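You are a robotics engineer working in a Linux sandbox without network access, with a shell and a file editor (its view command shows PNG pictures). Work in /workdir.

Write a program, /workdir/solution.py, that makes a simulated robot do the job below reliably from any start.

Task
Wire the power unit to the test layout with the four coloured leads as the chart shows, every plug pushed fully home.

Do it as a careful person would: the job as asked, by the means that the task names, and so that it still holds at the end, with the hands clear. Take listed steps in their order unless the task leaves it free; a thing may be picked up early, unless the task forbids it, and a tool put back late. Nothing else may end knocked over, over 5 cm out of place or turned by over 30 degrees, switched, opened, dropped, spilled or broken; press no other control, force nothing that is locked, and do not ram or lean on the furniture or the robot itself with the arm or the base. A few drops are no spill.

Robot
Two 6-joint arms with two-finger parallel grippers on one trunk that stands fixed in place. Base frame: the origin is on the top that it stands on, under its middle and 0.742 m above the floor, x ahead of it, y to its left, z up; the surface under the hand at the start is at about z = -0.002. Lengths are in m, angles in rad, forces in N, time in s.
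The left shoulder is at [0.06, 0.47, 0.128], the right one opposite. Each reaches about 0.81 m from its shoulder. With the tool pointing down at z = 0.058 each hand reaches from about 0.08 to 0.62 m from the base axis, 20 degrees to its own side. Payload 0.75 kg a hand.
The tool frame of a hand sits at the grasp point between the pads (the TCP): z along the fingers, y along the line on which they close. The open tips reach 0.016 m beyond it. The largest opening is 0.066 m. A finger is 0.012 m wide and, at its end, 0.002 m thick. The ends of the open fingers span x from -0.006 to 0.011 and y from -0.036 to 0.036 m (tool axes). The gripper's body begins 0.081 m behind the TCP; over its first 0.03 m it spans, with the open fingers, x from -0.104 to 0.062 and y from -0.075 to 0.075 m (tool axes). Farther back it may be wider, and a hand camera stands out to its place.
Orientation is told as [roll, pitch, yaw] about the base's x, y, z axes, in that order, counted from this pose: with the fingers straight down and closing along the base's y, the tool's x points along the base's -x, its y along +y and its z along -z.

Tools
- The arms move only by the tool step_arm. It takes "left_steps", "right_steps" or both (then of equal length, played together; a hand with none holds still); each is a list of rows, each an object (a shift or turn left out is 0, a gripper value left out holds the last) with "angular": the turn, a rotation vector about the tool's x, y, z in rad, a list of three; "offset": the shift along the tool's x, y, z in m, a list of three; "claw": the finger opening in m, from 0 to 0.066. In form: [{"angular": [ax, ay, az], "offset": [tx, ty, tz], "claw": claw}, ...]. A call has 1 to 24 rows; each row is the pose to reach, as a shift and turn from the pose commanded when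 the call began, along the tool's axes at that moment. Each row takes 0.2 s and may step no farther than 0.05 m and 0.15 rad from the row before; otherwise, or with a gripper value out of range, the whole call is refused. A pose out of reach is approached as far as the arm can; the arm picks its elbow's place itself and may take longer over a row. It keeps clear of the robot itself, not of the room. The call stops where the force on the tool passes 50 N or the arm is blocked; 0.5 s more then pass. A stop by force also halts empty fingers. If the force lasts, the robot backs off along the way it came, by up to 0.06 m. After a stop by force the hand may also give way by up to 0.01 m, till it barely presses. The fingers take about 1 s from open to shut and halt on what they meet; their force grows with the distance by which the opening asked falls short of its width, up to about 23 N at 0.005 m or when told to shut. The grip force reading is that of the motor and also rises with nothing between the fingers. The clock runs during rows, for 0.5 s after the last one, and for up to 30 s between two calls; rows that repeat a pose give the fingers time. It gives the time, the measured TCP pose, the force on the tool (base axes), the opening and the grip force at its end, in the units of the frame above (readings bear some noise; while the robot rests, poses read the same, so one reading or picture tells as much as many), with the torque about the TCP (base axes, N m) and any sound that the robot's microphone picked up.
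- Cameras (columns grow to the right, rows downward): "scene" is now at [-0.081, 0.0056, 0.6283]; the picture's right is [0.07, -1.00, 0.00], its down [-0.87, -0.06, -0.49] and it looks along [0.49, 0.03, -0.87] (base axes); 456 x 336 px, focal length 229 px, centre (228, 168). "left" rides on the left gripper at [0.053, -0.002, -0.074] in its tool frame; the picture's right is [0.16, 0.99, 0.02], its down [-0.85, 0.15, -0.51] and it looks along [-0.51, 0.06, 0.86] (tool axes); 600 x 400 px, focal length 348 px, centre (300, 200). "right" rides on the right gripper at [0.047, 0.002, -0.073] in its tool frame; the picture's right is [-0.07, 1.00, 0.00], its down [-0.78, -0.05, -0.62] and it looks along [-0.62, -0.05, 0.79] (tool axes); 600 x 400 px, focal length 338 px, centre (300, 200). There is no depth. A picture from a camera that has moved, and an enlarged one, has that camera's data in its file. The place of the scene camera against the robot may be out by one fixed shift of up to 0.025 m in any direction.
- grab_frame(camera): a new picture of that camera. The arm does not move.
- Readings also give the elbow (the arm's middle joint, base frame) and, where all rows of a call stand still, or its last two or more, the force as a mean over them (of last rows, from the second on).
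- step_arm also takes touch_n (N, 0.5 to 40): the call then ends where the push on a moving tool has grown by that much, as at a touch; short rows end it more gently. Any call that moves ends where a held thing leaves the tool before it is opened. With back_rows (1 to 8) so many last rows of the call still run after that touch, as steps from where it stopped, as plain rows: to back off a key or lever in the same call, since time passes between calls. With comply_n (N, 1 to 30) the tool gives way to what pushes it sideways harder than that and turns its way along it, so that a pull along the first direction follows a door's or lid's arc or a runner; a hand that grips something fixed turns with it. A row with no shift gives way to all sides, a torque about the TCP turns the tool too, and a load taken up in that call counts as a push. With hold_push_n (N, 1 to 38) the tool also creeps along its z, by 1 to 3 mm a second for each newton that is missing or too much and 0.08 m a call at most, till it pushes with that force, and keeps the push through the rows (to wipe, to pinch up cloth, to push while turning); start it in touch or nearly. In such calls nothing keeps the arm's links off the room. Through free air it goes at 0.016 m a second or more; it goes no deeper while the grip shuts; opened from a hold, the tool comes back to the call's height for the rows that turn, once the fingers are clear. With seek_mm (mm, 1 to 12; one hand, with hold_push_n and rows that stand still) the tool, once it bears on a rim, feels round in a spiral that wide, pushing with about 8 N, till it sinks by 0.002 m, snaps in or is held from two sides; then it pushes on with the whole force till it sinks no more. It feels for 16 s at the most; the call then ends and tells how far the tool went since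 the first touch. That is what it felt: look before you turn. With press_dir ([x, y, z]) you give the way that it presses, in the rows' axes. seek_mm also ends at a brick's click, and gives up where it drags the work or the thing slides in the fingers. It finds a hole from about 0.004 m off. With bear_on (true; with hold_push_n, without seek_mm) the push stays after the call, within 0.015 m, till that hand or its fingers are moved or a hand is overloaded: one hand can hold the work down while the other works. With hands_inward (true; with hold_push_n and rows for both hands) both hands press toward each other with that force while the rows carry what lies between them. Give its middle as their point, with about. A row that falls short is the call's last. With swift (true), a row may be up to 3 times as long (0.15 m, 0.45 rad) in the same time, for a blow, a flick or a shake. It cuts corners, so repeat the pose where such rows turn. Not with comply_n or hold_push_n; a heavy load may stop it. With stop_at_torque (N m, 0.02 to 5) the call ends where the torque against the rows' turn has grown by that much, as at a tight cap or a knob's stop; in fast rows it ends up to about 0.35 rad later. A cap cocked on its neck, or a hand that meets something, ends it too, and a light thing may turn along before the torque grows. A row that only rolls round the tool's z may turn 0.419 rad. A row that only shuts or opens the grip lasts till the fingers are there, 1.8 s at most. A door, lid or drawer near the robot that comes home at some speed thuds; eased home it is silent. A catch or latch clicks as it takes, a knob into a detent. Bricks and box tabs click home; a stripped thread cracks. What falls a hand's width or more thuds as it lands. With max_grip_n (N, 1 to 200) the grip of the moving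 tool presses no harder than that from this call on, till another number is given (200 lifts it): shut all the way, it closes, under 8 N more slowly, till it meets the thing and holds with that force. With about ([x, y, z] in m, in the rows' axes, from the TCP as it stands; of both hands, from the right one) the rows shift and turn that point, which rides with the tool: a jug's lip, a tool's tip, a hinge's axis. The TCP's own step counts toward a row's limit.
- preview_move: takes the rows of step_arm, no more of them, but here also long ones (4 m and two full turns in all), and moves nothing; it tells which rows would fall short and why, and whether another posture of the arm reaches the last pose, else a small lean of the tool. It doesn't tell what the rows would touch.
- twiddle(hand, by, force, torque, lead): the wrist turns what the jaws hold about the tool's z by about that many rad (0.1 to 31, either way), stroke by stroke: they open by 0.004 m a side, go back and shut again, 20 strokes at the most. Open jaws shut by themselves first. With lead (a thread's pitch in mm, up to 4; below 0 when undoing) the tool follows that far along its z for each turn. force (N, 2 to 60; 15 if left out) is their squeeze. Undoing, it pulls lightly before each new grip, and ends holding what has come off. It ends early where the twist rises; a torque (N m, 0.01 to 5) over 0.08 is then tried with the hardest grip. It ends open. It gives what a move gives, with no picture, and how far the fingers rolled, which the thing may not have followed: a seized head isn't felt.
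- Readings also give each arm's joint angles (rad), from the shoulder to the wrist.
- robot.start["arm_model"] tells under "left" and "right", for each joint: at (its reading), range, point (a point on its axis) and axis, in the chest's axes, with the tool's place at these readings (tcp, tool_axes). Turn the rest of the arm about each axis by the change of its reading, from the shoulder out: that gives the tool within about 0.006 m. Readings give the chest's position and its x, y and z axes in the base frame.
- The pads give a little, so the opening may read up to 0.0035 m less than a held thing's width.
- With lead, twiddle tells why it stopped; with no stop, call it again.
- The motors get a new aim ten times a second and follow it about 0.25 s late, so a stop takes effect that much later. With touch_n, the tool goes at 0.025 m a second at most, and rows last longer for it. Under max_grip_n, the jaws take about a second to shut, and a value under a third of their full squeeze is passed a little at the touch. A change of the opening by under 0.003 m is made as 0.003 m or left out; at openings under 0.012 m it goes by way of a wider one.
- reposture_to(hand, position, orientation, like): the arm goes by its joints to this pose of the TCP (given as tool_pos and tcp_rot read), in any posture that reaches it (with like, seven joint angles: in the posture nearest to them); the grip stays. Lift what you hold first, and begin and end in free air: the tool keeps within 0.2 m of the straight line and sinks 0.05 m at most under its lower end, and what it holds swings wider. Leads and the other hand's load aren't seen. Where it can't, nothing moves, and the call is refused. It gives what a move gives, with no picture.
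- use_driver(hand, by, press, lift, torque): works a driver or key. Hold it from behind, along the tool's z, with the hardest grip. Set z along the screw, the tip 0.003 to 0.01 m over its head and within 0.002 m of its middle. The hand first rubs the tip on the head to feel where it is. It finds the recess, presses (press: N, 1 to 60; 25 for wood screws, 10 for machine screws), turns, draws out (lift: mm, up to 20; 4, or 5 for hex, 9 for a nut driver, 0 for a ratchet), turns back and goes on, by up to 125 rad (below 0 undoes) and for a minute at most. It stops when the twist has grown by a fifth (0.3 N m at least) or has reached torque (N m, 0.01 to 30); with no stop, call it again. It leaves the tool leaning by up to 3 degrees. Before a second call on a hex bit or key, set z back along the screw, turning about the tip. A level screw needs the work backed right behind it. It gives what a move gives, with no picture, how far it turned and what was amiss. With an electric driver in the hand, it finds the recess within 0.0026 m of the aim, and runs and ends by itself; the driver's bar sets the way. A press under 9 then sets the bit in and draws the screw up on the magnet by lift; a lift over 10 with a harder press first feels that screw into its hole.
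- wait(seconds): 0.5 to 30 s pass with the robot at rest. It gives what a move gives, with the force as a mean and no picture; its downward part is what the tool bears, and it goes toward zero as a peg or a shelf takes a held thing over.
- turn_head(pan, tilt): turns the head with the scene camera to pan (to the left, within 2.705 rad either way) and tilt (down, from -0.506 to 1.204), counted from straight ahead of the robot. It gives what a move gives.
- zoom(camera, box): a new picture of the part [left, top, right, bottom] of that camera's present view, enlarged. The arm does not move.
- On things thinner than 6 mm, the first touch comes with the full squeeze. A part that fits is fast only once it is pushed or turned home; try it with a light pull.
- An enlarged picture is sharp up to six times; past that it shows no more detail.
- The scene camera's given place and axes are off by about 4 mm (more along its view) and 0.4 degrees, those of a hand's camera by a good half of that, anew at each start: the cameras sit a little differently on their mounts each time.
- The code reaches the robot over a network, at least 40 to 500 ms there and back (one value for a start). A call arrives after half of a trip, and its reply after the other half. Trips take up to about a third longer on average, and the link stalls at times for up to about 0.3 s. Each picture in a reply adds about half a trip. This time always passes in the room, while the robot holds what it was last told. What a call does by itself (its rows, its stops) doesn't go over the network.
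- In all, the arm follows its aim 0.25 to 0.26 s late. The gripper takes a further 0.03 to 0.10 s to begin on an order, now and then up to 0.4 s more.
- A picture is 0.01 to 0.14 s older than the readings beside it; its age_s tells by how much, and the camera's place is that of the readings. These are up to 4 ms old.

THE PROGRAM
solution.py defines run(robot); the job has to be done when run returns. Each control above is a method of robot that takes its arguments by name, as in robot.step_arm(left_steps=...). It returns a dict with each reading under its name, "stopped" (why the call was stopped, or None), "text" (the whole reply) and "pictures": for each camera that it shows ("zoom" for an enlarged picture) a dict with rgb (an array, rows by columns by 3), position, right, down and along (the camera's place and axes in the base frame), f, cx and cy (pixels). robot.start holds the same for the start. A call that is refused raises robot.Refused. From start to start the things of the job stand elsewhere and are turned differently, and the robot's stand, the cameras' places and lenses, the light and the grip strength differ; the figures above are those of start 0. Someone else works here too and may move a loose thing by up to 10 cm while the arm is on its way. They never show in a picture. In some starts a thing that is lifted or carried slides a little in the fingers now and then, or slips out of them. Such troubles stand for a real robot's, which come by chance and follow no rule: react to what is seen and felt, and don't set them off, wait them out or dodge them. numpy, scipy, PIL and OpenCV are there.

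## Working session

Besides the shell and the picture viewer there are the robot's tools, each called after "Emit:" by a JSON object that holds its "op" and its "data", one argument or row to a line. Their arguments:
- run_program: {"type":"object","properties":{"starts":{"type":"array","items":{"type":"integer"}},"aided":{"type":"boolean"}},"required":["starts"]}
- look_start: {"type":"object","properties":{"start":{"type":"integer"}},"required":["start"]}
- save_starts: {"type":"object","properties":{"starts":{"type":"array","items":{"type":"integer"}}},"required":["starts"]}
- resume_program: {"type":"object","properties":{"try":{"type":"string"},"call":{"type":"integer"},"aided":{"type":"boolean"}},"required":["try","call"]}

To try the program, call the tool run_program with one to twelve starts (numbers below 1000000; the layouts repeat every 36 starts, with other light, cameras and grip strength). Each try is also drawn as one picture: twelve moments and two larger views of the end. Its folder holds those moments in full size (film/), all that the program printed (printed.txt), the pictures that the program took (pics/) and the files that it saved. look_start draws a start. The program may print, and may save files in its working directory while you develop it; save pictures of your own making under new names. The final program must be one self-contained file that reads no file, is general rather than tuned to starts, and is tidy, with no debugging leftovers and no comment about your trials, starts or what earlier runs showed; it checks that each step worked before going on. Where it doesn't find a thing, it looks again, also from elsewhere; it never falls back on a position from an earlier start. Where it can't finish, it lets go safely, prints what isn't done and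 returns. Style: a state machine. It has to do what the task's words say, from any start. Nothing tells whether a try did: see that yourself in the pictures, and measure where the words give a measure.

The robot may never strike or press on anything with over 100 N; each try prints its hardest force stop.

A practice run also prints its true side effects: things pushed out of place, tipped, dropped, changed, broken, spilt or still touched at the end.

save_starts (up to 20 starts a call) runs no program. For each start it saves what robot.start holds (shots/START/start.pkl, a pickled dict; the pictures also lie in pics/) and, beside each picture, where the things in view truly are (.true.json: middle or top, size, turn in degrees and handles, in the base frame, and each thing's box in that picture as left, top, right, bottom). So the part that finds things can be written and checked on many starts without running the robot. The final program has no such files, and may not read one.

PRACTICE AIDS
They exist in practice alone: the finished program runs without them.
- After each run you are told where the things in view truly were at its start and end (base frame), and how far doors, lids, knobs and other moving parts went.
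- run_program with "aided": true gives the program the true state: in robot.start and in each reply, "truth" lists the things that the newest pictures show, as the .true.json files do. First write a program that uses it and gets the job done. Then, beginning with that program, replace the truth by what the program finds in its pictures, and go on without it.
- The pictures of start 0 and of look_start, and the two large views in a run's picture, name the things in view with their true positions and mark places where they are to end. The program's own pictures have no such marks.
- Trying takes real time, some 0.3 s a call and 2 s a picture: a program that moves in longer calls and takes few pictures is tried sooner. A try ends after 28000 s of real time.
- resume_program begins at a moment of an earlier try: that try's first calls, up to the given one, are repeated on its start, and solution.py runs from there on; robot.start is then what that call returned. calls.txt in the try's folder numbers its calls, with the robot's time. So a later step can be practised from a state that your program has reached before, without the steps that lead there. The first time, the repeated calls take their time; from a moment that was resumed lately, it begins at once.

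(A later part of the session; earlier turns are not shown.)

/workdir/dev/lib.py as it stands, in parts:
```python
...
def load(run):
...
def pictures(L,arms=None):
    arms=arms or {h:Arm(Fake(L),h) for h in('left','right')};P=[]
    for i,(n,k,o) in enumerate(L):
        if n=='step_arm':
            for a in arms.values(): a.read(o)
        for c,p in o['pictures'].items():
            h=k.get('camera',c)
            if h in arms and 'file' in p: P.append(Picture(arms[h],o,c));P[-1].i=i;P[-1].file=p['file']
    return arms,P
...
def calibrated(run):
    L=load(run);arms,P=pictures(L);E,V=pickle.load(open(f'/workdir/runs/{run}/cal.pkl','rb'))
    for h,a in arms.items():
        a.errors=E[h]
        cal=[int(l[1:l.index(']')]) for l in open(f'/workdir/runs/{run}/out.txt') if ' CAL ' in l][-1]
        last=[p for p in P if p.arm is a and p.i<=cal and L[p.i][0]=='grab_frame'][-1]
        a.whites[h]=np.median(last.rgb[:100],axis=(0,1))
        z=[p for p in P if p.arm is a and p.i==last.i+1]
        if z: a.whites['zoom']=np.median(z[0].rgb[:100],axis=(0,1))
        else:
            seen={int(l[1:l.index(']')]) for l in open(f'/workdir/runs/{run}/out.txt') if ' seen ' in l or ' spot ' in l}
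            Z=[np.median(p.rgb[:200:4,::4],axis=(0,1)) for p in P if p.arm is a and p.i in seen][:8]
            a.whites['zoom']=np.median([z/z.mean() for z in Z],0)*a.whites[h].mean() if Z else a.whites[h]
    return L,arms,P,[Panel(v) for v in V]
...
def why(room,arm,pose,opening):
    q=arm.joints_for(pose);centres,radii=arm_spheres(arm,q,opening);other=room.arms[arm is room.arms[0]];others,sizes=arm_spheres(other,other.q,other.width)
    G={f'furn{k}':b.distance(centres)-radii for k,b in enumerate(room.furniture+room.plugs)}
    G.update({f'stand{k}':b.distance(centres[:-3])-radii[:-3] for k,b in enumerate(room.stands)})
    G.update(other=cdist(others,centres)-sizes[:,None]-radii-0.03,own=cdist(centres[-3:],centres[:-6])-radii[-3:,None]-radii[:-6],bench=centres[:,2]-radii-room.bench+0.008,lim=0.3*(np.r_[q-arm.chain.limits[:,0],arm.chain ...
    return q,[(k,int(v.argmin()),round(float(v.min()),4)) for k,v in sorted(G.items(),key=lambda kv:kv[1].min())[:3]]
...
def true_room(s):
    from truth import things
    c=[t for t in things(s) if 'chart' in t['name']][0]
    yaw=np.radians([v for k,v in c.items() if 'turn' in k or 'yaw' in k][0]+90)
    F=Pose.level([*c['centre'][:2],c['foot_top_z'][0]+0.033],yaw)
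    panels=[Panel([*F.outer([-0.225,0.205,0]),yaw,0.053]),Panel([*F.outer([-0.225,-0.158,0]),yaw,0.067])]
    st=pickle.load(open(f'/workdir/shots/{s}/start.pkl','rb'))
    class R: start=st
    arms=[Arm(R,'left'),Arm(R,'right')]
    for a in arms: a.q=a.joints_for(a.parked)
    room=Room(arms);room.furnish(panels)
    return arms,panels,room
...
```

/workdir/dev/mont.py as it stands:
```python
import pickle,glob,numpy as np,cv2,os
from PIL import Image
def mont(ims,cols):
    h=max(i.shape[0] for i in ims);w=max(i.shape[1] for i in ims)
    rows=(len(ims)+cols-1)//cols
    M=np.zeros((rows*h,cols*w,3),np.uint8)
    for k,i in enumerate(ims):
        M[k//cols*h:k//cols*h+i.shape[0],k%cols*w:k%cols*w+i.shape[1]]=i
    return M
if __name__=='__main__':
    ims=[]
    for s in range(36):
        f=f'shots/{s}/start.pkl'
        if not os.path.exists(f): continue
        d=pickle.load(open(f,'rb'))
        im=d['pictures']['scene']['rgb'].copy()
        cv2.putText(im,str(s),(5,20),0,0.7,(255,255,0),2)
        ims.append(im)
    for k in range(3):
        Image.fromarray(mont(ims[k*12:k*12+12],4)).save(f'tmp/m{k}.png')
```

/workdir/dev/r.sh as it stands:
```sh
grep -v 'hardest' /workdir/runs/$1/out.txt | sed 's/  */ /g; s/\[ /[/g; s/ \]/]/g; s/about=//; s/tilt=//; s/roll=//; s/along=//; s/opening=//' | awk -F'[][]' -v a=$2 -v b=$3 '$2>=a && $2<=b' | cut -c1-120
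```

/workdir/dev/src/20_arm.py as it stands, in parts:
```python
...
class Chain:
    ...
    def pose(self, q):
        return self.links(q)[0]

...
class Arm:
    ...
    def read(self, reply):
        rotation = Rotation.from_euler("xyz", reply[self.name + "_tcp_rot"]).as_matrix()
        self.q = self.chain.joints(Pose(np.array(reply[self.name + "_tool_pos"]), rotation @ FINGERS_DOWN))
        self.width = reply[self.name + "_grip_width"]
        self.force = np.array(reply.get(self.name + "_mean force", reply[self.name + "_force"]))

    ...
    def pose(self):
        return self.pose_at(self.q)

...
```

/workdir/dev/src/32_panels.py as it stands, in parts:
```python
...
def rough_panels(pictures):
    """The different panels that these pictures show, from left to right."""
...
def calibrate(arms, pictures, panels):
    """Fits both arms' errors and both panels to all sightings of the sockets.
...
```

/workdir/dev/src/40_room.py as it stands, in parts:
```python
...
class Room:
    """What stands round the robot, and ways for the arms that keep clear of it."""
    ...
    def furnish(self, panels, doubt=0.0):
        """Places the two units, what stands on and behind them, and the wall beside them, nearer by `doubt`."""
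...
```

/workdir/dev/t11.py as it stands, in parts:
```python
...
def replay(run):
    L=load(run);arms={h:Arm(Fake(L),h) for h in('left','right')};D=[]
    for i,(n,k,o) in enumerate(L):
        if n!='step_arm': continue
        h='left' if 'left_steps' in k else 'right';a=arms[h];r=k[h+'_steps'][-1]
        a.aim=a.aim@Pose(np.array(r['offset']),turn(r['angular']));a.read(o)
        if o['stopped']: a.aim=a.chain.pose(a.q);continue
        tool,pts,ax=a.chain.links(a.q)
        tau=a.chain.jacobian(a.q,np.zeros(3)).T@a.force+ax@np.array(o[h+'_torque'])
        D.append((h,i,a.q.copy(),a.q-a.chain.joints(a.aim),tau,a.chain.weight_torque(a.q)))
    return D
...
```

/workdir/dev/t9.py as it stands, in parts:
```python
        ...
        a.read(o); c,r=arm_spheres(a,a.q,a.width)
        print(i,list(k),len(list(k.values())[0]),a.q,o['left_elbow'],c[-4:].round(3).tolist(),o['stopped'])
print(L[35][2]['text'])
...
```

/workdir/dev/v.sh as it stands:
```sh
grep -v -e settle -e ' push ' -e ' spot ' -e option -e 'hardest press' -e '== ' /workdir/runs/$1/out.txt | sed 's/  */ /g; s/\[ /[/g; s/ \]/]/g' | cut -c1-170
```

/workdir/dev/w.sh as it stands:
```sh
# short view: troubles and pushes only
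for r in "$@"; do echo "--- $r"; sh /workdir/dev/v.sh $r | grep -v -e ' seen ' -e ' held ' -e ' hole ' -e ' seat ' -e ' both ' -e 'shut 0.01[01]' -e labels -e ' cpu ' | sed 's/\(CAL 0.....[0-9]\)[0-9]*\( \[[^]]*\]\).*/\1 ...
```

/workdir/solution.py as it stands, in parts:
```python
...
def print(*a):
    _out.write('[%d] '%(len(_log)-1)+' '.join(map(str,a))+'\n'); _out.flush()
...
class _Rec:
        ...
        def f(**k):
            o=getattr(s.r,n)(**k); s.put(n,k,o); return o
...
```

```bash
cd /workdir && sh dev/w.sh $(cd runs; ls -d 025*) | grep -v -e ' shut ' -e '^ok' -e 'All four' | cut -c1-125; sh dev/r.sh 025_start100 0 100 | tail -30 | cut -c1-100; tail -12 runs/025_start100/out.txt
```

```text
--- 025_start100
[64] survey: no free way for the left arm
[65] survey: no free way for the left arm
[66] survey: no free way for the left arm
[67] survey: no free way for the left arm
[68] survey: no free way for the left arm
[69] survey: no free way for the left arm
[70] survey: no free way for the left arm
[71] survey: no free way for the left arm
[72] parking: no free way for the left arm
[72] Not done: the sockets or the chart could not be made out, so no lead is plugged in.
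--- 025_start101
[61] CAL 0.00022 [47, 43, 10]
[91] drag [0.3386 -0.0219 0.0155] [0.1921 0.0458 0.0415]
[346] lay at [0.275 0.26 0.0054] 1.1
[381] lay at [0.305 0.245 0.005] 0.8156957039467443
[569] lay at [0.14 0.2 0.0048] 0.06025225664802303
--- 025_start106
[62] CAL 0.00041 [43, 40, 8]
[302] drag [0.2972 0.224 0.0097] [0.1909 0.1043 0.0372]
[445] drag [0.2397 0.1013 0.0097] [0.227 0.0066 0.0376]
[535] drag [0.2084 0.0858 0.0092] [0.1478 0.0126 0.0377]
--- 025_start107
[63] CAL 0.00024 [31, 43, 9]
[267] lay at [0.155 -0.205 -0.0014] -1.1
--- 025_start73
[63] CAL 0.00060 [30, 36, 12]
[70] serve red left [0.27]
[105] lay at [0.335 -0.37 -0.0064] -0.9466504396738045
[285] lay at [0.14 -0.16 -0.0051] -1.1
[373] lay at [0.245 0.23 -0.0051] 1.1
[425] PUSHED 0 False [-13.6 0.8 -4.2] 0.0
[440] PUSHED 1 False [-13.6 0.8 -3.9] 0.0
[458] PUSHED 2 True [-3.9 -0.4 3.4] 0.0
[542] lay at [0.17 0.2 -0.0051] 1.1
[613] drag [0.1863 0.3523 0.0039] [0.1664 0.1651 0.0312]
--- 025_start74
[63] CAL 0.00030 [48, 39, 12]
[307] lay at [0.305 0.305 0.0011] 1.1
--- 025_start76
[63] CAL 0.00049 [28, 44, 11]
[253] lay at [0.29 -0.31 -0.0002] -1.0735569645664662
[449] lay at [0.14 0.2 -0.0006] 1.1
[524] drag [0.3158 0.1918 0.0103] [0.2856 0.1162 0.0354]
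[566] lay at [0.29 0.17 -0.0007] 1.1
--- 025_start84
[64] CAL 0.00034 [48, 39, 12]
[258] lay at [0.155 -0.205 -0.0033] -1.1
[435] drag [0.212 0.4455 0.0053] [0.2257 0.2615 0.0324]
[476] lay at [0.17 0.215 -0.0028] 1.1
[511] lay at [0.14 0.2 -0.0028] 1.1
[530] drag [0.1462 0.1756 0.008] [0.1832 0.1399 0.035]
[573] lay at [0.14 0.155 -0.0026] 1.1
[607] lay at [0.14 0.155 -0.0024] 1.1
[643] lay at [0.14 0.155 -0.0024] 1.1
[662] drag [0.0409 0.3232 0.0081] [0.1537 0.1633 0.0351]
[689] drag [0.1476 0.1585 0.0085] [0.1872 0.0496 0.0354]
[699] drag_clear: the fingers did not close on the yellow cord
[716] drag [0.1458 0.1626 0.0085] [0.1875 0.0655 0.0341]
[747] drag [0.1861 0.0595 0.0085] [0.134 0.0629 0.0333]
[756] drag_clear: the fingers did not close on the yellow cord
[827] drag [0.1762 0.2184 0.0088] [0.2443 0.103 0.036]
[878] lay at [0.14 0.125 -0.0017] 1.1
[898] drag [0.1611 0.099 0.0091] [0.2001 0.0661 0.0362]
[939] lay at [0.17 0.065 -0.0014] 1.1
--- 025_start85
[39] !! the left upper arm leant on something, up to 56 N
[39] !! stopped in row 17 (left hand): the arm was blocked (upper arm on something outside); the commanded pose is now the me
[39] survey: the left arm stopped in row 17 (left hand): the arm was blocked (upper arm on something outside); the commanded 
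[93] CAL 0.00029 [37, 72, 0]
[93] survey: the views of the sockets do not agree yet
[147] CAL 0.00039 [70, 104, 7]
[449] lay at [0.35 0.305 -0.0055] 0.7305077611640725
--- 025_start86
[63] CAL 0.00037 [41, 45, 10]
[70] serve red left [0.38, 0.27]
[294] lay at [0.275 0.29 -0.0014] 1.1
[463] drag [0.1114 0.3166 0.0086] [0.2446 0.2436 0.0362]
[493] drag [0.2244 0.2678 0.0091] [0.2031 0.149 0.0364]
[521] drag [0.2025 0.1644 0.0091] [0.1996 0.091 0.0367]
--- 025_start93
[63] CAL 0.00027 [44, 41, 12]
[70] serve red left [0.38, 0.27]
[257] lay at [0.23 -0.025 -0.0028] 0.0
[472] drag [0.0845 0.3068 0.0081] [0.2203 0.1672 0.0352]
--- 025_start97
[79] CAL 0.00030 [36, 62, 15]
[450] lay at [0.14 0.2 0.0011] 1.1
[65] == let_go left None
[66] == begin_round left None
[66] == survey left None
[66] survey: no free way for the left arm
[66] == let_go left None
[67] == begin_round left None
[67] == survey left None
[67] survey: no free way for the left arm
[67] == let_go left None
[68] == begin_round left None
[68] == survey left None
[68] survey: no free way for the left arm
[68] == let_go left None
[69] == begin_round left None
[69] == survey left None
[69] survey: no free way for the left arm
[69] == let_go left None
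[70] == begin_round left None
[70] == survey left None
[70] survey: no free way for the left arm
[70] == let_go left None
[71] == begin_round left None
[71] == survey left None
[71] survey: no free way for the left arm
[71] == let_go left None
[72] == begin_round left None
[72] == finish left None
[72] parking: no free way for the left arm
[72] Not done: the sockets or the chart could not be made out, so no lead is plugged in.
[72] cpu 2.290587344
[70] == survey left None
[70] survey: no free way for the left arm
[70] == let_go left None
[71] == begin_round left None
[71] == survey left None
[71] survey: no free way for the left arm
[71] == let_go left None
[72] == begin_round left None
[72] == finish left None
[72] parking: no free way for the left arm
[72] Not done: the sockets or the chart could not be made out, so no lead is plugged in.
[72] cpu 2.290587344
```

```bash
cd /workdir/dev && cat > t.py <<'E'
from lib import *
for run,n in (('025_start85',39),('025_start100',64)):
    L=load(run);arms,P=pictures(L[:n+1]);A=list(arms.values())
    k=[int(l[1:l.index(']')]) for l in open(f'/workdir/runs/{run}/out.txt') if '== survey' in l][0]
    panels=rough_panels([p for p in P if 0<p.i<=k]);print(run,k,[p.values for p in panels],[p.values for p in true_room(int(run[9:])%36)[1]])
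    room=Room(A);room.furnish(panels,0.02)
    tr=Room(A);tr.furnish(true_room(int(run[9:])%36)[1])
    for i in range(1,n+1):
        nm,kw,o=L[i]
        if nm=='step_arm' and 'left_steps' in kw and (i>n-12):
            for a in A:a.read(o)
            a=A[0];print(i,len(kw['left_steps']),a.pose.p,*why(room,a,a.pose,a.width),why(tr,a,a.pose,a.width)[1][0],o['left_elbow'])
E
python3 t.py; grep -A3 -e leant ../runs/025_start85/out.txt | cut -c1-300; cat ../runs/025_start85/printed.txt | tail
```

```text
025_start85 8 [array([ 0.4503,  0.3091,  0.0263, -0.1081,  0.0552]), array([ 0.4417, -0.0893,  0.0283, -0.148 ,  0.0665])] [array([0.4   , 0.278 , 0.023 , 0.0349, 0.053 ]), array([ 0.4127, -0.0848,  0.023 ,  0.0349,  0.067 ])]
33 13 [0.3853 0.1943 0.1816] [ 0.7293  0.4432  1.1294 -0.0579  1.8545  1.4063] [('furn2', 24, 0.0665), ('furn1', 7, 0.082), ('lim', 10, 0.0914)] ('furn2', 24, 0.0315) [0.196, 0.3479, 0.3731]
35 13 [0.3593 0.2589 0.1089] [ 0.6947 -0.0829  2.1231 -0.2088  0.788   1.5458] [('furn0', 3, 0.0649), ('bench', 0, 0.0974), ('furn1', 11, 0.101)] ('furn0', 3, 0.0417) [0.086, 0.448, 0.4321]
37 12 [0.3442 0.3022 0.116 ] [ 0.8775 -0.2686  2.4797 -1.1092  0.6719  2.1099] [('stand1', 20, 0.0909), ('furn0', 3, 0.0925), ('bench', 0, 0.105)] ('furn6', 30, 0.0363) [0.0459, 0.4869, 0.433]
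39 17 [0.2878 0.3503 0.1319] [ 0.8024 -0.6815  2.6765 -0.7669  0.6206  0.6694] [('stand1', 25, 0.0379), ('furn6', 29, 0.0438), ('stand2', 27, 0.0708)] ('furn6', 29, -0.0368) [-0.0391, 0.572, 0.399]
025_start100 10 [array([ 0.4106,  0.1829,  0.0245, -0.0057,  0.0499]), array([ 0.3751, -0.1727,  0.0266, -0.1485,  0.0621])] [array([ 0.4298,  0.1932,  0.031 , -0.0698,  0.053 ]), array([ 0.4045, -0.1689,  0.031 , -0.0698,  0.067 ])]
54 10 [0.39   0.1131 0.1487] [ 0.951   0.7474  0.7573 -0.3398  1.9635  1.6157] [('furn1', 7, 0.0391), ('furn6', 32, 0.043), ('furn0', 1, 0.0558)] ('furn1', 11, 0.0476) [0.2029, 0.268, 0.3079]
56 7 [0.3129 0.0929 0.1704] [ 1.0075  0.5755  0.9499 -0.067   1.9165  1.3971] [('furn6', 32, 0.0337), ('lim', 10, 0.0728), ('furn2', 24, 0.1038)] ('lim', 10, 0.0728) [0.174, 0.2899, 0.3471]
58 13 [0.2676 0.089  0.1389] [ 1.3936  0.42    1.4969 -0.7586  1.5604  2.4492] [('furn6', 32, 0.028), ('stand0', 26, 0.0321), ('furn0', 1, 0.1294)] ('stand0', 26, 0.0321) [0.0911, 0.2961, 0.3779]
60 17 [ 0.2599 -0.0459  0.2516] [ 1.2951  0.5607  0.7178 -0.264   1.5815  0.7012] [('furn6', 32, 0.039), ('stand0', 27, 0.0788), ('lim', 12, 0.1283)] ('stand0', 27, 0.0788) [0.117, 0.268, 0.3499]
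61 4 [ 0.26   -0.0621  0.2639] [ 1.2798  0.5967  0.6169 -0.1974  1.5728  0.5017] [('furn6', 32, 0.0416), ('stand0', 27, 0.0843), ('lim', 12, 0.0981)] ('stand0', 27, 0.0843) [0.122, 0.2611, 0.3431]
63 7 [ 0.2995 -0.038   0.2536] [ 1.1436  0.4939  0.827  -0.0395  1.4295  0.0969] [('furn6', 32, 0.0309), ('stand0', 27, 0.1397), ('other', 684, 0.1424)] ('furn6', 32, 0.0843) [0.14, 0.2933, 0.364]
[39]    !! the left upper arm leant on something, up to 56 N
[39]    !! stopped in row 17 (left hand): the arm was blocked (upper arm on something outside); the commanded pose is now the measured one
[39] survey: the left arm stopped in row 17 (left hand): the arm was blocked (upper arm on something outside); the commanded pose is now the measured one
[39] == let_go left None
```

```bash
cd /workdir/dev && cat > t.py <<'E'
from lib import *
import lib
lib.note=lambda *a:None
W=[]
for s in range(36):
    if not os.path.exists(f'/workdir/shots/{s}/start.pkl'): continue
    p=true_room(s)[1][0].pose;W.append([p.p[1]+(0.349+(x-p.p[0])*np.sin(p.yaw))/np.cos(p.yaw) for x in(-0.08,0.06,0.25,0.4)])
print(np.sort(W,0)[:4],np.max(W,0))
for run in ['025_start%d'%s for s in (73,74,76,84,86,93,101,106,107)]:
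    L,arms,P,final=calibrated(run);A=list(arms.values())
    k=[int(l[1:l.index(']')]) for l in open(f'/workdir/runs/{run}/out.txt') if '== survey' in l or ' CAL ' in l]
    for a in A:a.errors=np.zeros(12)
    first=[p for p in P if 0<p.i<=k[0]];rough=rough_panels(first)
    sub=first+sum(([p for p in P if k[0]<p.i<=k[1] and p.arm is a and p.kind=='zoom'][:10:2] for a in A),[])
    pan,_=calibrate(A,sub,rough)
    print(run,'rough',[((r.values-f.values)[:4]*1000).round().tolist() for r,f in zip(rough,final)],'5 views',[((r.values-f.values)[:4]*1000).round().tolist() for r,f in zip(pan,final)])
E
python3 t.py; sh r.sh 025_start84 476 940 | grep -e 'both yellow' -e 'lay at' -e 'option yellow' -e ' drag ' | cut -c1-90
```

```text
[[0.5543 0.5689 0.5556 0.5429]
 [0.5607 0.5787 0.5587 0.5451]
 [0.5787 0.5815 0.6046 0.589 ]
 [0.5815 0.5829 0.6074 0.6104]] [0.7308 0.7314 0.7347 0.7373]
025_start73 rough [[-3.0, 10.0, 23.0, 83.0], [4.0, 2.0, 10.0, 15.0]] 5 views [[-1.0, -6.0, 2.0, -10.0], [-8.0, 7.0, 1.0, 18.0]]
025_start74 rough [[-5.0, 0.0, 7.0, -30.0], [17.0, 7.0, 6.0, 63.0]] 5 views [[-1.0, 0.0, 0.0, 2.0], [-7.0, 7.0, -0.0, 15.0]]
025_start76 rough [[27.0, 1.0, 22.0, -82.0], [8.0, -9.0, -6.0, 71.0]] 5 views [[43.0, 0.0, 3.0, -50.0], [0.0, 1.0, 2.0, 0.0]]
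025_start84 rough [[-4.0, 5.0, -1.0, 22.0], [11.0, 9.0, -1.0, 40.0]] 5 views [[3.0, 2.0, 1.0, 7.0], [-5.0, 4.0, 2.0, 20.0]]
025_start86 rough [[-3.0, -17.0, 3.0, 23.0], [-3.0, 5.0, 14.0, 38.0]] 5 views [[-0.0, -1.0, 1.0, -2.0], [-2.0, 3.0, 2.0, 9.0]]
025_start93 rough [[-7.0, 3.0, -9.0, 0.0], [0.0, 12.0, -7.0, 78.0]] 5 views [[2.0, 4.0, -0.0, 14.0], [-2.0, 2.0, -0.0, 5.0]]
025_start101 rough [[-31.0, 12.0, 11.0, 82.0], [-9.0, -8.0, -1.0, -41.0]] 5 views [[1.0, 1.0, -0.0, 3.0], [-1.0, 0.0, 0.0, -1.0]]
025_start106 rough [[-30.0, -8.0, -9.0, 41.0], [-12.0, -4.0, 2.0, -6.0]] 5 views [[2.0, 7.0, 1.0, 17.0], [5.0, -4.0, -1.0, -12.0]]
025_start107 rough [[6.0, 13.0, 6.0, -1.0], [8.0, -15.0, -17.0, -40.0]] 5 views [[-3.0, -4.0, 0.0, -13.0], [1.0, -1.0, 0.0, -2.0]]
[476] lay at [0.17 0.215 -0.0028] 1.1
[498] option yellow None
[511] lay at [0.14 0.2 -0.0028] 1.1
[530] option yellow None
[530] drag [0.1462 0.1756 0.008] [0.1832 0.1399 0.035]
[560] option yellow None
[573] lay at [0.14 0.155 -0.0026] 1.1
[594] option yellow None
[607] lay at [0.14 0.155 -0.0024] 1.1
[630] option yellow None
[643] lay at [0.14 0.155 -0.0024] 1.1
[662] option yellow None
[662] drag [0.0409 0.3232 0.0081] [0.1537 0.1633 0.0351]
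[689] option yellow None
[689] drag [0.1476 0.1585 0.0085] [0.1872 0.0496 0.0354]
[716] option yellow None
[716] drag [0.1458 0.1626 0.0085] [0.1875 0.0655 0.0341]
[747] option yellow None
[747] drag [0.1861 0.0595 0.0085] [0.134 0.0629 0.0333]
[774] option yellow Grasp(0, 0.38, 0, -0.006, 0.027, crowded=False)
[777] option yellow Grasp(0, 0.38, 0, -0.006, 0.021, crowded=False)
[782] both yellow [214.7 96.4 2.8] ypr [-33.4 1.8 3.4] w 12.53 m 1.00 bench -0.0085
[827] drag [0.1762 0.2184 0.0088] [0.2443 0.103 0.036]
[878] lay at [0.14 0.125 -0.0017] 1.1
[898] drag [0.1611 0.099 0.0091] [0.2001 0.0661 0.0362]
[939] lay at [0.17 0.065 -0.0014] 1.1
```

```bash
cd /workdir/dev; wc -l src/*; cat src/10_head.py src/20_arm.py
```

```text
  100 src/10_head.py
  305 src/20_arm.py
   45 src/30_rings.py
   96 src/32_panels.py
  149 src/40_room.py
  131 src/50_plugs.py
   54 src/52_leads.py
   66 src/60_chart.py
   84 src/65_grasps.py
  535 src/70_job.py
 1565 total
"""Wires the power unit to the test layout as the chart shows."""
from contextlib import suppress
from dataclasses import dataclass, replace
from functools import cached_property
from itertools import product

import cv2
import numpy as np
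from scipy import ndimage
from scipy.optimize import least_squares, linear_sum_assignment
from scipy.spatial.distance import cdist
from scipy.spatial.transform import Rotation

UP = np.array([0.0, 0.0, 1.0])
FINGERS_DOWN = np.diag([-1.0, 1.0, -1.0])
WIDE_OPEN = 0.066
PAD_GIVE = 0.0011                           # by so much the opening reads less than a held plug's width
GRIP = np.array([0.002, 0.0, 0.013])        # where a plug's middle belongs between the fingertips (tool axes)
BETWEEN = np.array([-0.6, 0.0, 0.8])        # a line of sight between the fingers (tool axes)
BEYOND = np.array([-0.28, 0.0, 0.96])       # one beyond their tips, where the whole width is in view
LEADS = {"red": (3, 0.68), "blue": (223, 0.72), "green": (141, 0.54), "yellow": (50, 0.68)}  # hue, saturation
LIFT = 0.065                                # how high plugs are carried
CORD_REACH = 0.49                           # how far from its other end a plug is laid at most
RING_RADIUS = 0.008
SOCKET_HEIGHT = 0.034                       # of the sockets over the bench that their units stand on


# ---------------------------------------------------------------- geometry

def turn(vector):
    return cv2.Rodrigues(np.asarray(vector, float))[0]


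def turn_vector(matrix):
    return Rotation.from_matrix(matrix).as_rotvec()


def unit(vector):
    return vector / np.linalg.norm(vector, axis=-1, keepdims=True)


def wrap(angle):
    return (angle + np.pi) % (2 * np.pi) - np.pi


def heading(yaw):
    return np.array([np.cos(yaw), np.sin(yaw), 0.0])


def hand_axes(yaw, tilt, roll=0.0):
    """Tool axes facing `yaw`, the fingers swung forward from straight down by `tilt`."""
    return turn([0, 0, yaw]) @ turn([roll, 0, 0]) @ turn([0, -tilt, 0]) @ FINGERS_DOWN


@dataclass
class Pose:
    p: np.ndarray
    R: np.ndarray

    @staticmethod
    def level(position, yaw=0.0):
        return Pose(np.array(position, float), turn([0, 0, yaw]))

    @staticmethod
    def putting(point, target, axes):
        """The pose with these axes that has its own point at the target."""
        return Pose(target - axes @ point, axes)

    @property
    def yaw(self):
        return np.arctan2(self.R[1, 0], self.R[0, 0])

    def __matmul__(self, other):
        return Pose(self.p + self.R @ other.p, self.R @ other.R)

    def inverse(self):
        return Pose(-self.R.T @ self.p, self.R.T)

    def outer(self, points):
        return np.asarray(points) @ self.R.T + self.p

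    def inner(self, points):
        return (np.asarray(points) - self.p) @ self.R

    def shifted(self, shift):
        return Pose(self.p + shift, self.R)

    def toward(self, other, part):
        return Pose(self.p + part * (other.p - self.p),
                    self.R @ turn(part * turn_vector(self.R.T @ other.R)))

    def steps_to(self, other, length, angle):
        return max(1, int(np.ceil(max(np.linalg.norm(other.p - self.p) / length,
                                      np.linalg.norm(turn_vector(self.R.T @ other.R)) / angle))))


class Setback(Exception):
    """A step did not work out; the state machine decides how to go on."""


# ---------------------------------------------------------------- arms

class Chain:
    """Kinematics of one arm: waist, shoulder, elbow and a spherical wrist."""

    JOINTS = [0, 1, 3, 4, 5, 6]

    def __init__(self, model, chest):
        self.limits = np.array(model["range"])[self.JOINTS]
        self.points = np.array(model["point"])[self.JOINTS] + chest
        self.axes = unit(np.array(model["axis"])[self.JOINTS])
        self.tool = Pose(np.array(model["tcp"]) + chest, turn(turn_vector(np.array(model["tool_axes"]).T)))
        self.tool, self.points, self.axes = self.links(-np.array(model["at"])[self.JOINTS])
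        self.wrist_in_tool = self.tool.inner(self.points[4])

    def links(self, q):
        """The tool's pose, and a point on each joint's axis with that axis."""
        R, shift, points, axes = np.eye(3), np.zeros(3), [], []
        for point, axis, angle in zip(self.points, self.axes, q):
            points.append(R @ point + shift)
            axes.append(R @ axis)
            R = R @ turn(axis * angle)
            shift = points[-1] - R @ point
        return Pose(shift, R) @ self.tool, np.array(points), np.array(axes)

    def pose(self, q):
        return self.links(q)[0]

    def jacobian(self, q, point):
        """How a point given in tool axes moves with each joint."""
        tool, points, axes = self.links(q)
        return np.cross(axes, tool.outer(point) - points).T

    def joints(self, pose):
        """Joint angles for a pose, elbow up; they may lie outside the limits."""
        upper, fore = self.points[2] - self.points[1], self.points[4] - self.points[2]
        reach = pose.outer(self.wrist_in_tool) - self.points[1]
        a, b, c = (np.linalg.norm(v) for v in (upper, fore, reach))
        rise = [np.arcsin(v[2] / n) for v, n in ((upper, a), (fore, b), (reach, c))]
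        at_shoulder = np.arccos(np.clip((a * a + c * c - b * b) / (2 * a * c), -1, 1))
        bend = np.arccos(np.clip((c * c - a * a - b * b) / (2 * a * b), -1, 1))
        q = np.zeros(6)
        q[0] = self.axes[0, 2] * wrap(np.arctan2(reach[1], reach[0]) - np.arctan2(upper[1], upper[0]))
        q[1] = rise[0] - rise[2] - at_shoulder
        q[2] = bend - rise[0] + rise[1]
        arm = turn(self.axes[0] * q[0]) @ turn(self.axes[1] * q[1]) @ turn(self.axes[2] * q[2])
        basis = np.column_stack([self.axes[3], self.axes[4], np.cross(self.axes[3], self.axes[4])])
        M = basis.T @ arm.T @ pose.R @ self.tool.R.T @ basis
        q[3] = np.arctan2(M[1, 0], -M[2, 0])
        q[4] = np.arccos(np.clip(M[0, 0], -1, 1))
        q[5] = np.arctan2(M[0, 1], M[0, 2]) * np.sign(self.axes[3] @ self.axes[5])
        return q

    def weight_torque(self, q):
        tool, points, axes = self.links(q)
        masses = ((0.8, (points[1] + points[2]) / 2, 2), (0.7, (points[2] + points[4]) / 2, 3),
                  (0.9, 0.45 * points[4] + 0.55 * tool.p, 5))
        torque = np.zeros(6)
        for mass, centre, n in masses:
            torque[:n] += (np.cross(centre - points[:n], -9.8 * mass * UP) * axes[:n]).sum(1)
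        return torque


class Arm:
    """One arm with its camera. Poses are true ones: the joints' zero errors are allowed for."""

    SAG = np.array([0, 2.8, 2.9, 8.0, 4.0, 0]) * 1e-3
    GIVE = np.array([14, 3.5, 4.6, 14, 8, 27]) * 1e-3
    PLAY = np.array([4.0, 1.0, 2.0, 2.5, 1.5, 4.0]) * 1e-3
    PLAY_PER_TORQUE = np.array([0, 1.5, 1.3, 0, 2.0, 0]) * 1e-3

    def __init__(self, robot, name):
        start, model = robot.start, robot.start["arm_model"][name]
        self.robot, self.name = robot, name
        self.side = 1 if name == "left" else -1
        self.chain = Chain(model, np.round(start["chest position"], 3))
        self.parked = Pose(np.array([0.37, 0.34 * self.side, 0.26]), hand_axes(0, 0.05))
        self.errors = np.zeros(12)
        self.read(start)
        self.mount = self.chain.pose(self.q).inverse() @ reported_pose(start["pictures"][name])
        self.lens = Picture(self, start, name)
        self.aim = self.chain.pose(self.q - self.sag(self.q))
        self.bias, self.slid = np.zeros(6), np.zeros(6)
        self.adrift, self.opening = True, WIDE_OPEN
        self.whites, self.heard = {}, ""

    def read(self, reply):
        rotation = Rotation.from_euler("xyz", reply[self.name + "_tcp_rot"]).as_matrix()
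        self.q = self.chain.joints(Pose(np.array(reply[self.name + "_tool_pos"]), rotation @ FINGERS_DOWN))
        self.width = reply[self.name + "_grip_width"]
        self.force = np.array(reply.get(self.name + "_mean force", reply[self.name + "_force"]))

    def pose_at(self, q):
        return self.chain.pose(q + self.errors[:6])

    def joints_for(self, pose):
        q = self.chain.joints(pose) - self.errors[:6]
        q[5] = wrap(q[5])
        return q

    def spins(self, start, end):
        """Whether the wrist has to go the long way round between two poses."""
        return abs(self.joints_for(end)[5] - self.joints_for(start)[5]) > np.pi

    @property
    def pose(self):
        return self.pose_at(self.q)

    @property
    def eye(self):
        """The camera's pose in tool axes."""
        return Pose(self.mount.p + self.errors[6:9], turn(self.errors[9:]) @ self.mount.R)

    @property
    def past_tips(self):
        """The line of sight through the middle between the fingertips (tool axes)."""
        return unit(np.array([-0.044, -self.eye.p[1], 0.09]))

    def sag(self, q):
        return self.SAG * self.chain.weight_torque(q)

    def play(self, q):
        """Half the width of the band in which friction holds each joint."""
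        return self.PLAY + self.PLAY_PER_TORQUE * abs(self.chain.weight_torque(q))

    def send(self, aims, claw=None, **options):
        """Plays up to 24 commanded poses and learns from where the joints come to rest."""
        rows = [{"offset": self.aim.inner(aim.p).tolist(), "angular": turn_vector(self.aim.R.T @ aim.R).tolist()}
                for aim in aims]
        if claw is not None:
            rows[0]["claw"] = float(claw)
        before, wanted = self.q, self.chain.joints(aims[-1]) - self.chain.joints(self.aim)
        reply = self.robot.step_arm(**{self.name + "_steps": rows}, **options)
        self.read(reply)
        self.heard += str(reply.get("heard", ""))
        self.aim = aims[-1]
        if reply["stopped"] or "out of reach" in reply["text"]:
            self.give_up(reply["stopped"] or "could not reach a pose")
        self.slid = np.sign(wanted) * (np.sign(wanted) * (self.q - before) > 0.002)

    def give_up(self, reason):
        self.aim, self.bias, self.adrift = self.chain.pose(self.q), np.zeros(6), True
        raise Setback(f"the {self.name} arm {reason}")

    def learn_friction(self):
        off = self.q - self.chain.joints(self.aim) - self.sag(self.q)
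        play = self.play(self.q)
        if np.linalg.norm(self.force) < 4:
            self.bias = np.where(self.slid != 0, off + self.slid * play, np.clip(self.bias, off - play, off + play))

    def follow(self, path):
        """Moves through a list of joint angles; with a lead in the fingers it stops where the cord comes taut."""
        aims, last = [], self.aim
        for q in path:
            aim = self.chain.pose(q - self.sag(q) - self.bias)
            n = last.steps_to(aim, 0.048, 0.14)
            aims += [last.toward(aim, (k + 1) / n) for k in range(n)]
            last = aim
        aims += [last] * 2
        while aims:
            n = len(aims) if len(aims) <= 20 else min(20, len(aims) - 4)
            self.send(aims[:n], **({"touch_n": 10} if self.opening == 0 else {}))
            aims = aims[n:]

    def glide(self, aim):
        n = min(self.aim.steps_to(aim, 0.008, 0.05), 20)
        self.send([self.aim.toward(aim, (k + 1) / n) for k in range(n)] + [aim] * 2)

    def aim_for(self, point, goal):
        """The command that brings the tool, and above all a point of it, to a pose in spite of friction.

        A joint that has to cross its friction band first is the least exact, so it rests where the others can do it.
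        """
        shifts, turns = self.chain.jacobian(self.q, point), self.chain.links(self.q)[2].T
        effect = np.vstack([shifts, 0.04 * turns])
        wish = np.r_[goal.outer(point) - self.pose.outer(point), 0.04 * turn_vector(goal.R @ self.pose.R.T)]
        aimed, play = self.chain.joints(self.aim), self.play(self.q)
        slack = self.q - aimed - self.sag(self.q) - self.bias
        options = []
        for moving in product((0, 1), repeat=6):
            step = np.linalg.lstsq(effect * moving, wish, rcond=None)[0]
            take_up = (np.sign(step) * play + slack) * moving
            options.append((np.sum((effect @ step - wish) ** 2) + np.sum((0.12 * shifts * take_up) ** 2),
                            step + take_up))
        return self.chain.pose(aimed + min(options, key=lambda option: option[0])[1])

    def settle(self, point, goal, tries=1):
        """Small moves toward a pose, till a point of the tool is read within a millimetre of its place."""
        for _ in range(tries):
            if np.linalg.norm(goal.outer(point) - self.pose.outer(point)) < 0.001:
                break
            self.glide(self.aim_for(point, goal))
            self.learn_friction()
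            note("     settle", ((goal.outer(point) - self.pose.outer(point)) * 1000).round(1), self.force.round(0), np.degrees(np.linalg.norm(turn_vector(goal.R @ self.pose.R.T))).round(1))

    def grip(self, opening):
        if opening != self.opening:
            self.opening = opening
            self.send([self.aim] * 2, claw=opening)

    def pusher(self, point, direction):
        """Gives a function that pushes a point of the tool on along a level line, giving way up and down.

        It takes a force, for which each joint is led by as much as it will give, and a further lead along the line.
        """
        def push(force, lead):
            ahead = start.shifted(((self.pose.p - start.p) @ direction + lead) * direction)
            self.glide(self.chain.pose(aimed + self.joints_for(ahead) - q + give @ (force * direction + relief)))
            relief[2] += 0.6 * (self.force[2] - np.clip(self.force[2], -1.5, 1.5))

        aimed, start, q, relief = self.chain.joints(self.aim), self.pose, self.q, 0.8 * self.force
        give = self.GIVE[:, None] * self.chain.jacobian(q, point).T
        return push

    def relax(self):
        self.glide(self.chain.pose(self.q - self.sag(self.q) - self.bias))

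    def anchor(self):
        """Commands the present pose outright, since after a stop the robot's aim is known only roughly."""
        q = self.q - self.sag(self.q)
        aim = self.chain.pose(q)
        angles = Rotation.from_matrix(aim.R @ FINGERS_DOWN).as_euler("xyz")
        try:
            self.read(self.robot.reposture_to(hand=self.name, position=aim.p.tolist(), orientation=angles.tolist(),
                                              like=np.insert(q, 2, 0).tolist()))
        except self.robot.Refused as e:
            note("   !! anchor refused", e)
            return
        self.aim, self.bias, self.adrift = aim, np.zeros(6), False

    def viewpoint(self, target, sight, yaw, tilt, roll, distance):
        return Pose.putting(self.eye.p + distance * sight, target, hand_axes(yaw, tilt, roll))

    def look(self):
        return Picture(self, self.robot.grab_frame(camera=self.name), self.name)

    def zoom(self, points, span):
        """An enlarged picture that shows about `span` metres round one or more points."""
        seen = (self.pose @ self.eye).inner(np.atleast_2d(points))
        pixels, size = self.lens.pixels(seen), np.array(self.lens.rgb.shape[1::-1])
        needed = np.ptp(pixels, axis=0) + span / max(seen[:, 2].min(), 0.01) * self.lens.f
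        half = size / 2 * np.clip(max(needed / size), 1 / 6, 1)
        middle = np.clip((pixels.min(0) + pixels.max(0)) / 2, half, size - half)
        box = np.r_[middle - half, middle + half].round().astype(int).tolist()
        return Picture(self, self.robot.zoom(camera=self.name, box=box), "zoom")

    def balance(self):
        """Takes the bare bench in view as white; plain and enlarged pictures each have a colour cast of their own."""
        for picture in (self.look(), self.zoom(self.pose.p, 1.0)):
            self.whites[picture.kind] = np.median(picture.rgb[:100], axis=(0, 1))


def reported_pose(data):
    axes = np.column_stack([data["right"], data["down"], data["along"]])
    return Pose(np.array(data["position"], float), turn(turn_vector(axes)))


class Picture:
    """A hand camera's picture; its pose follows the arm's calibration as that improves."""

    def __init__(self, arm, reply, kind):
        data = reply["pictures"][kind]
        self.arm, self.kind, self.rgb, self.f = arm, kind, np.ascontiguousarray(data["rgb"]), float(data["f"])
        self.centre = np.array([data["cx"], data["cy"]]) - 0.5
        self.q = arm.chain.joints(reported_pose(data) @ arm.mount.inverse())
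        self.tints, self.place, self.placed_with = {}, None, None

    @property
    def white(self):
        return self.arm.whites[self.kind]

    @property
    def tool(self):
        return self.arm.pose_at(self.q)

    @property
    def camera(self):
        if self.placed_with is not self.arm.errors:
            self.placed_with, self.place = self.arm.errors, self.tool @ self.arm.eye
        return self.place

    @cached_property
    def rings(self):
        return find_rings(self)

    def pixels(self, seen):
        """Pixels of points given in camera axes."""
        return seen[..., :2] / np.maximum(seen[..., 2:], 1e-3) * self.f + self.centre

    def project(self, points):
        return self.pixels(self.camera.inner(points))

    def rays(self, pixels):
        flat = (np.asarray(pixels, float) - self.centre) / self.f
        return unit(np.concatenate([flat, np.ones_like(flat[..., :1])], -1)) @ self.camera.R.T

    def colours_at(self, points):
        """A picture of a grid of points; black where they are out of view."""
        return cv2.remap(self.rgb, self.project(points).astype(np.float32), None, cv2.INTER_LINEAR)

    def on_plane(self, pixels, point, normal):
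        rays, eye = self.rays(pixels), self.camera.p
        return eye + rays * ((point - eye) @ normal / (rays @ normal))[..., None]
```

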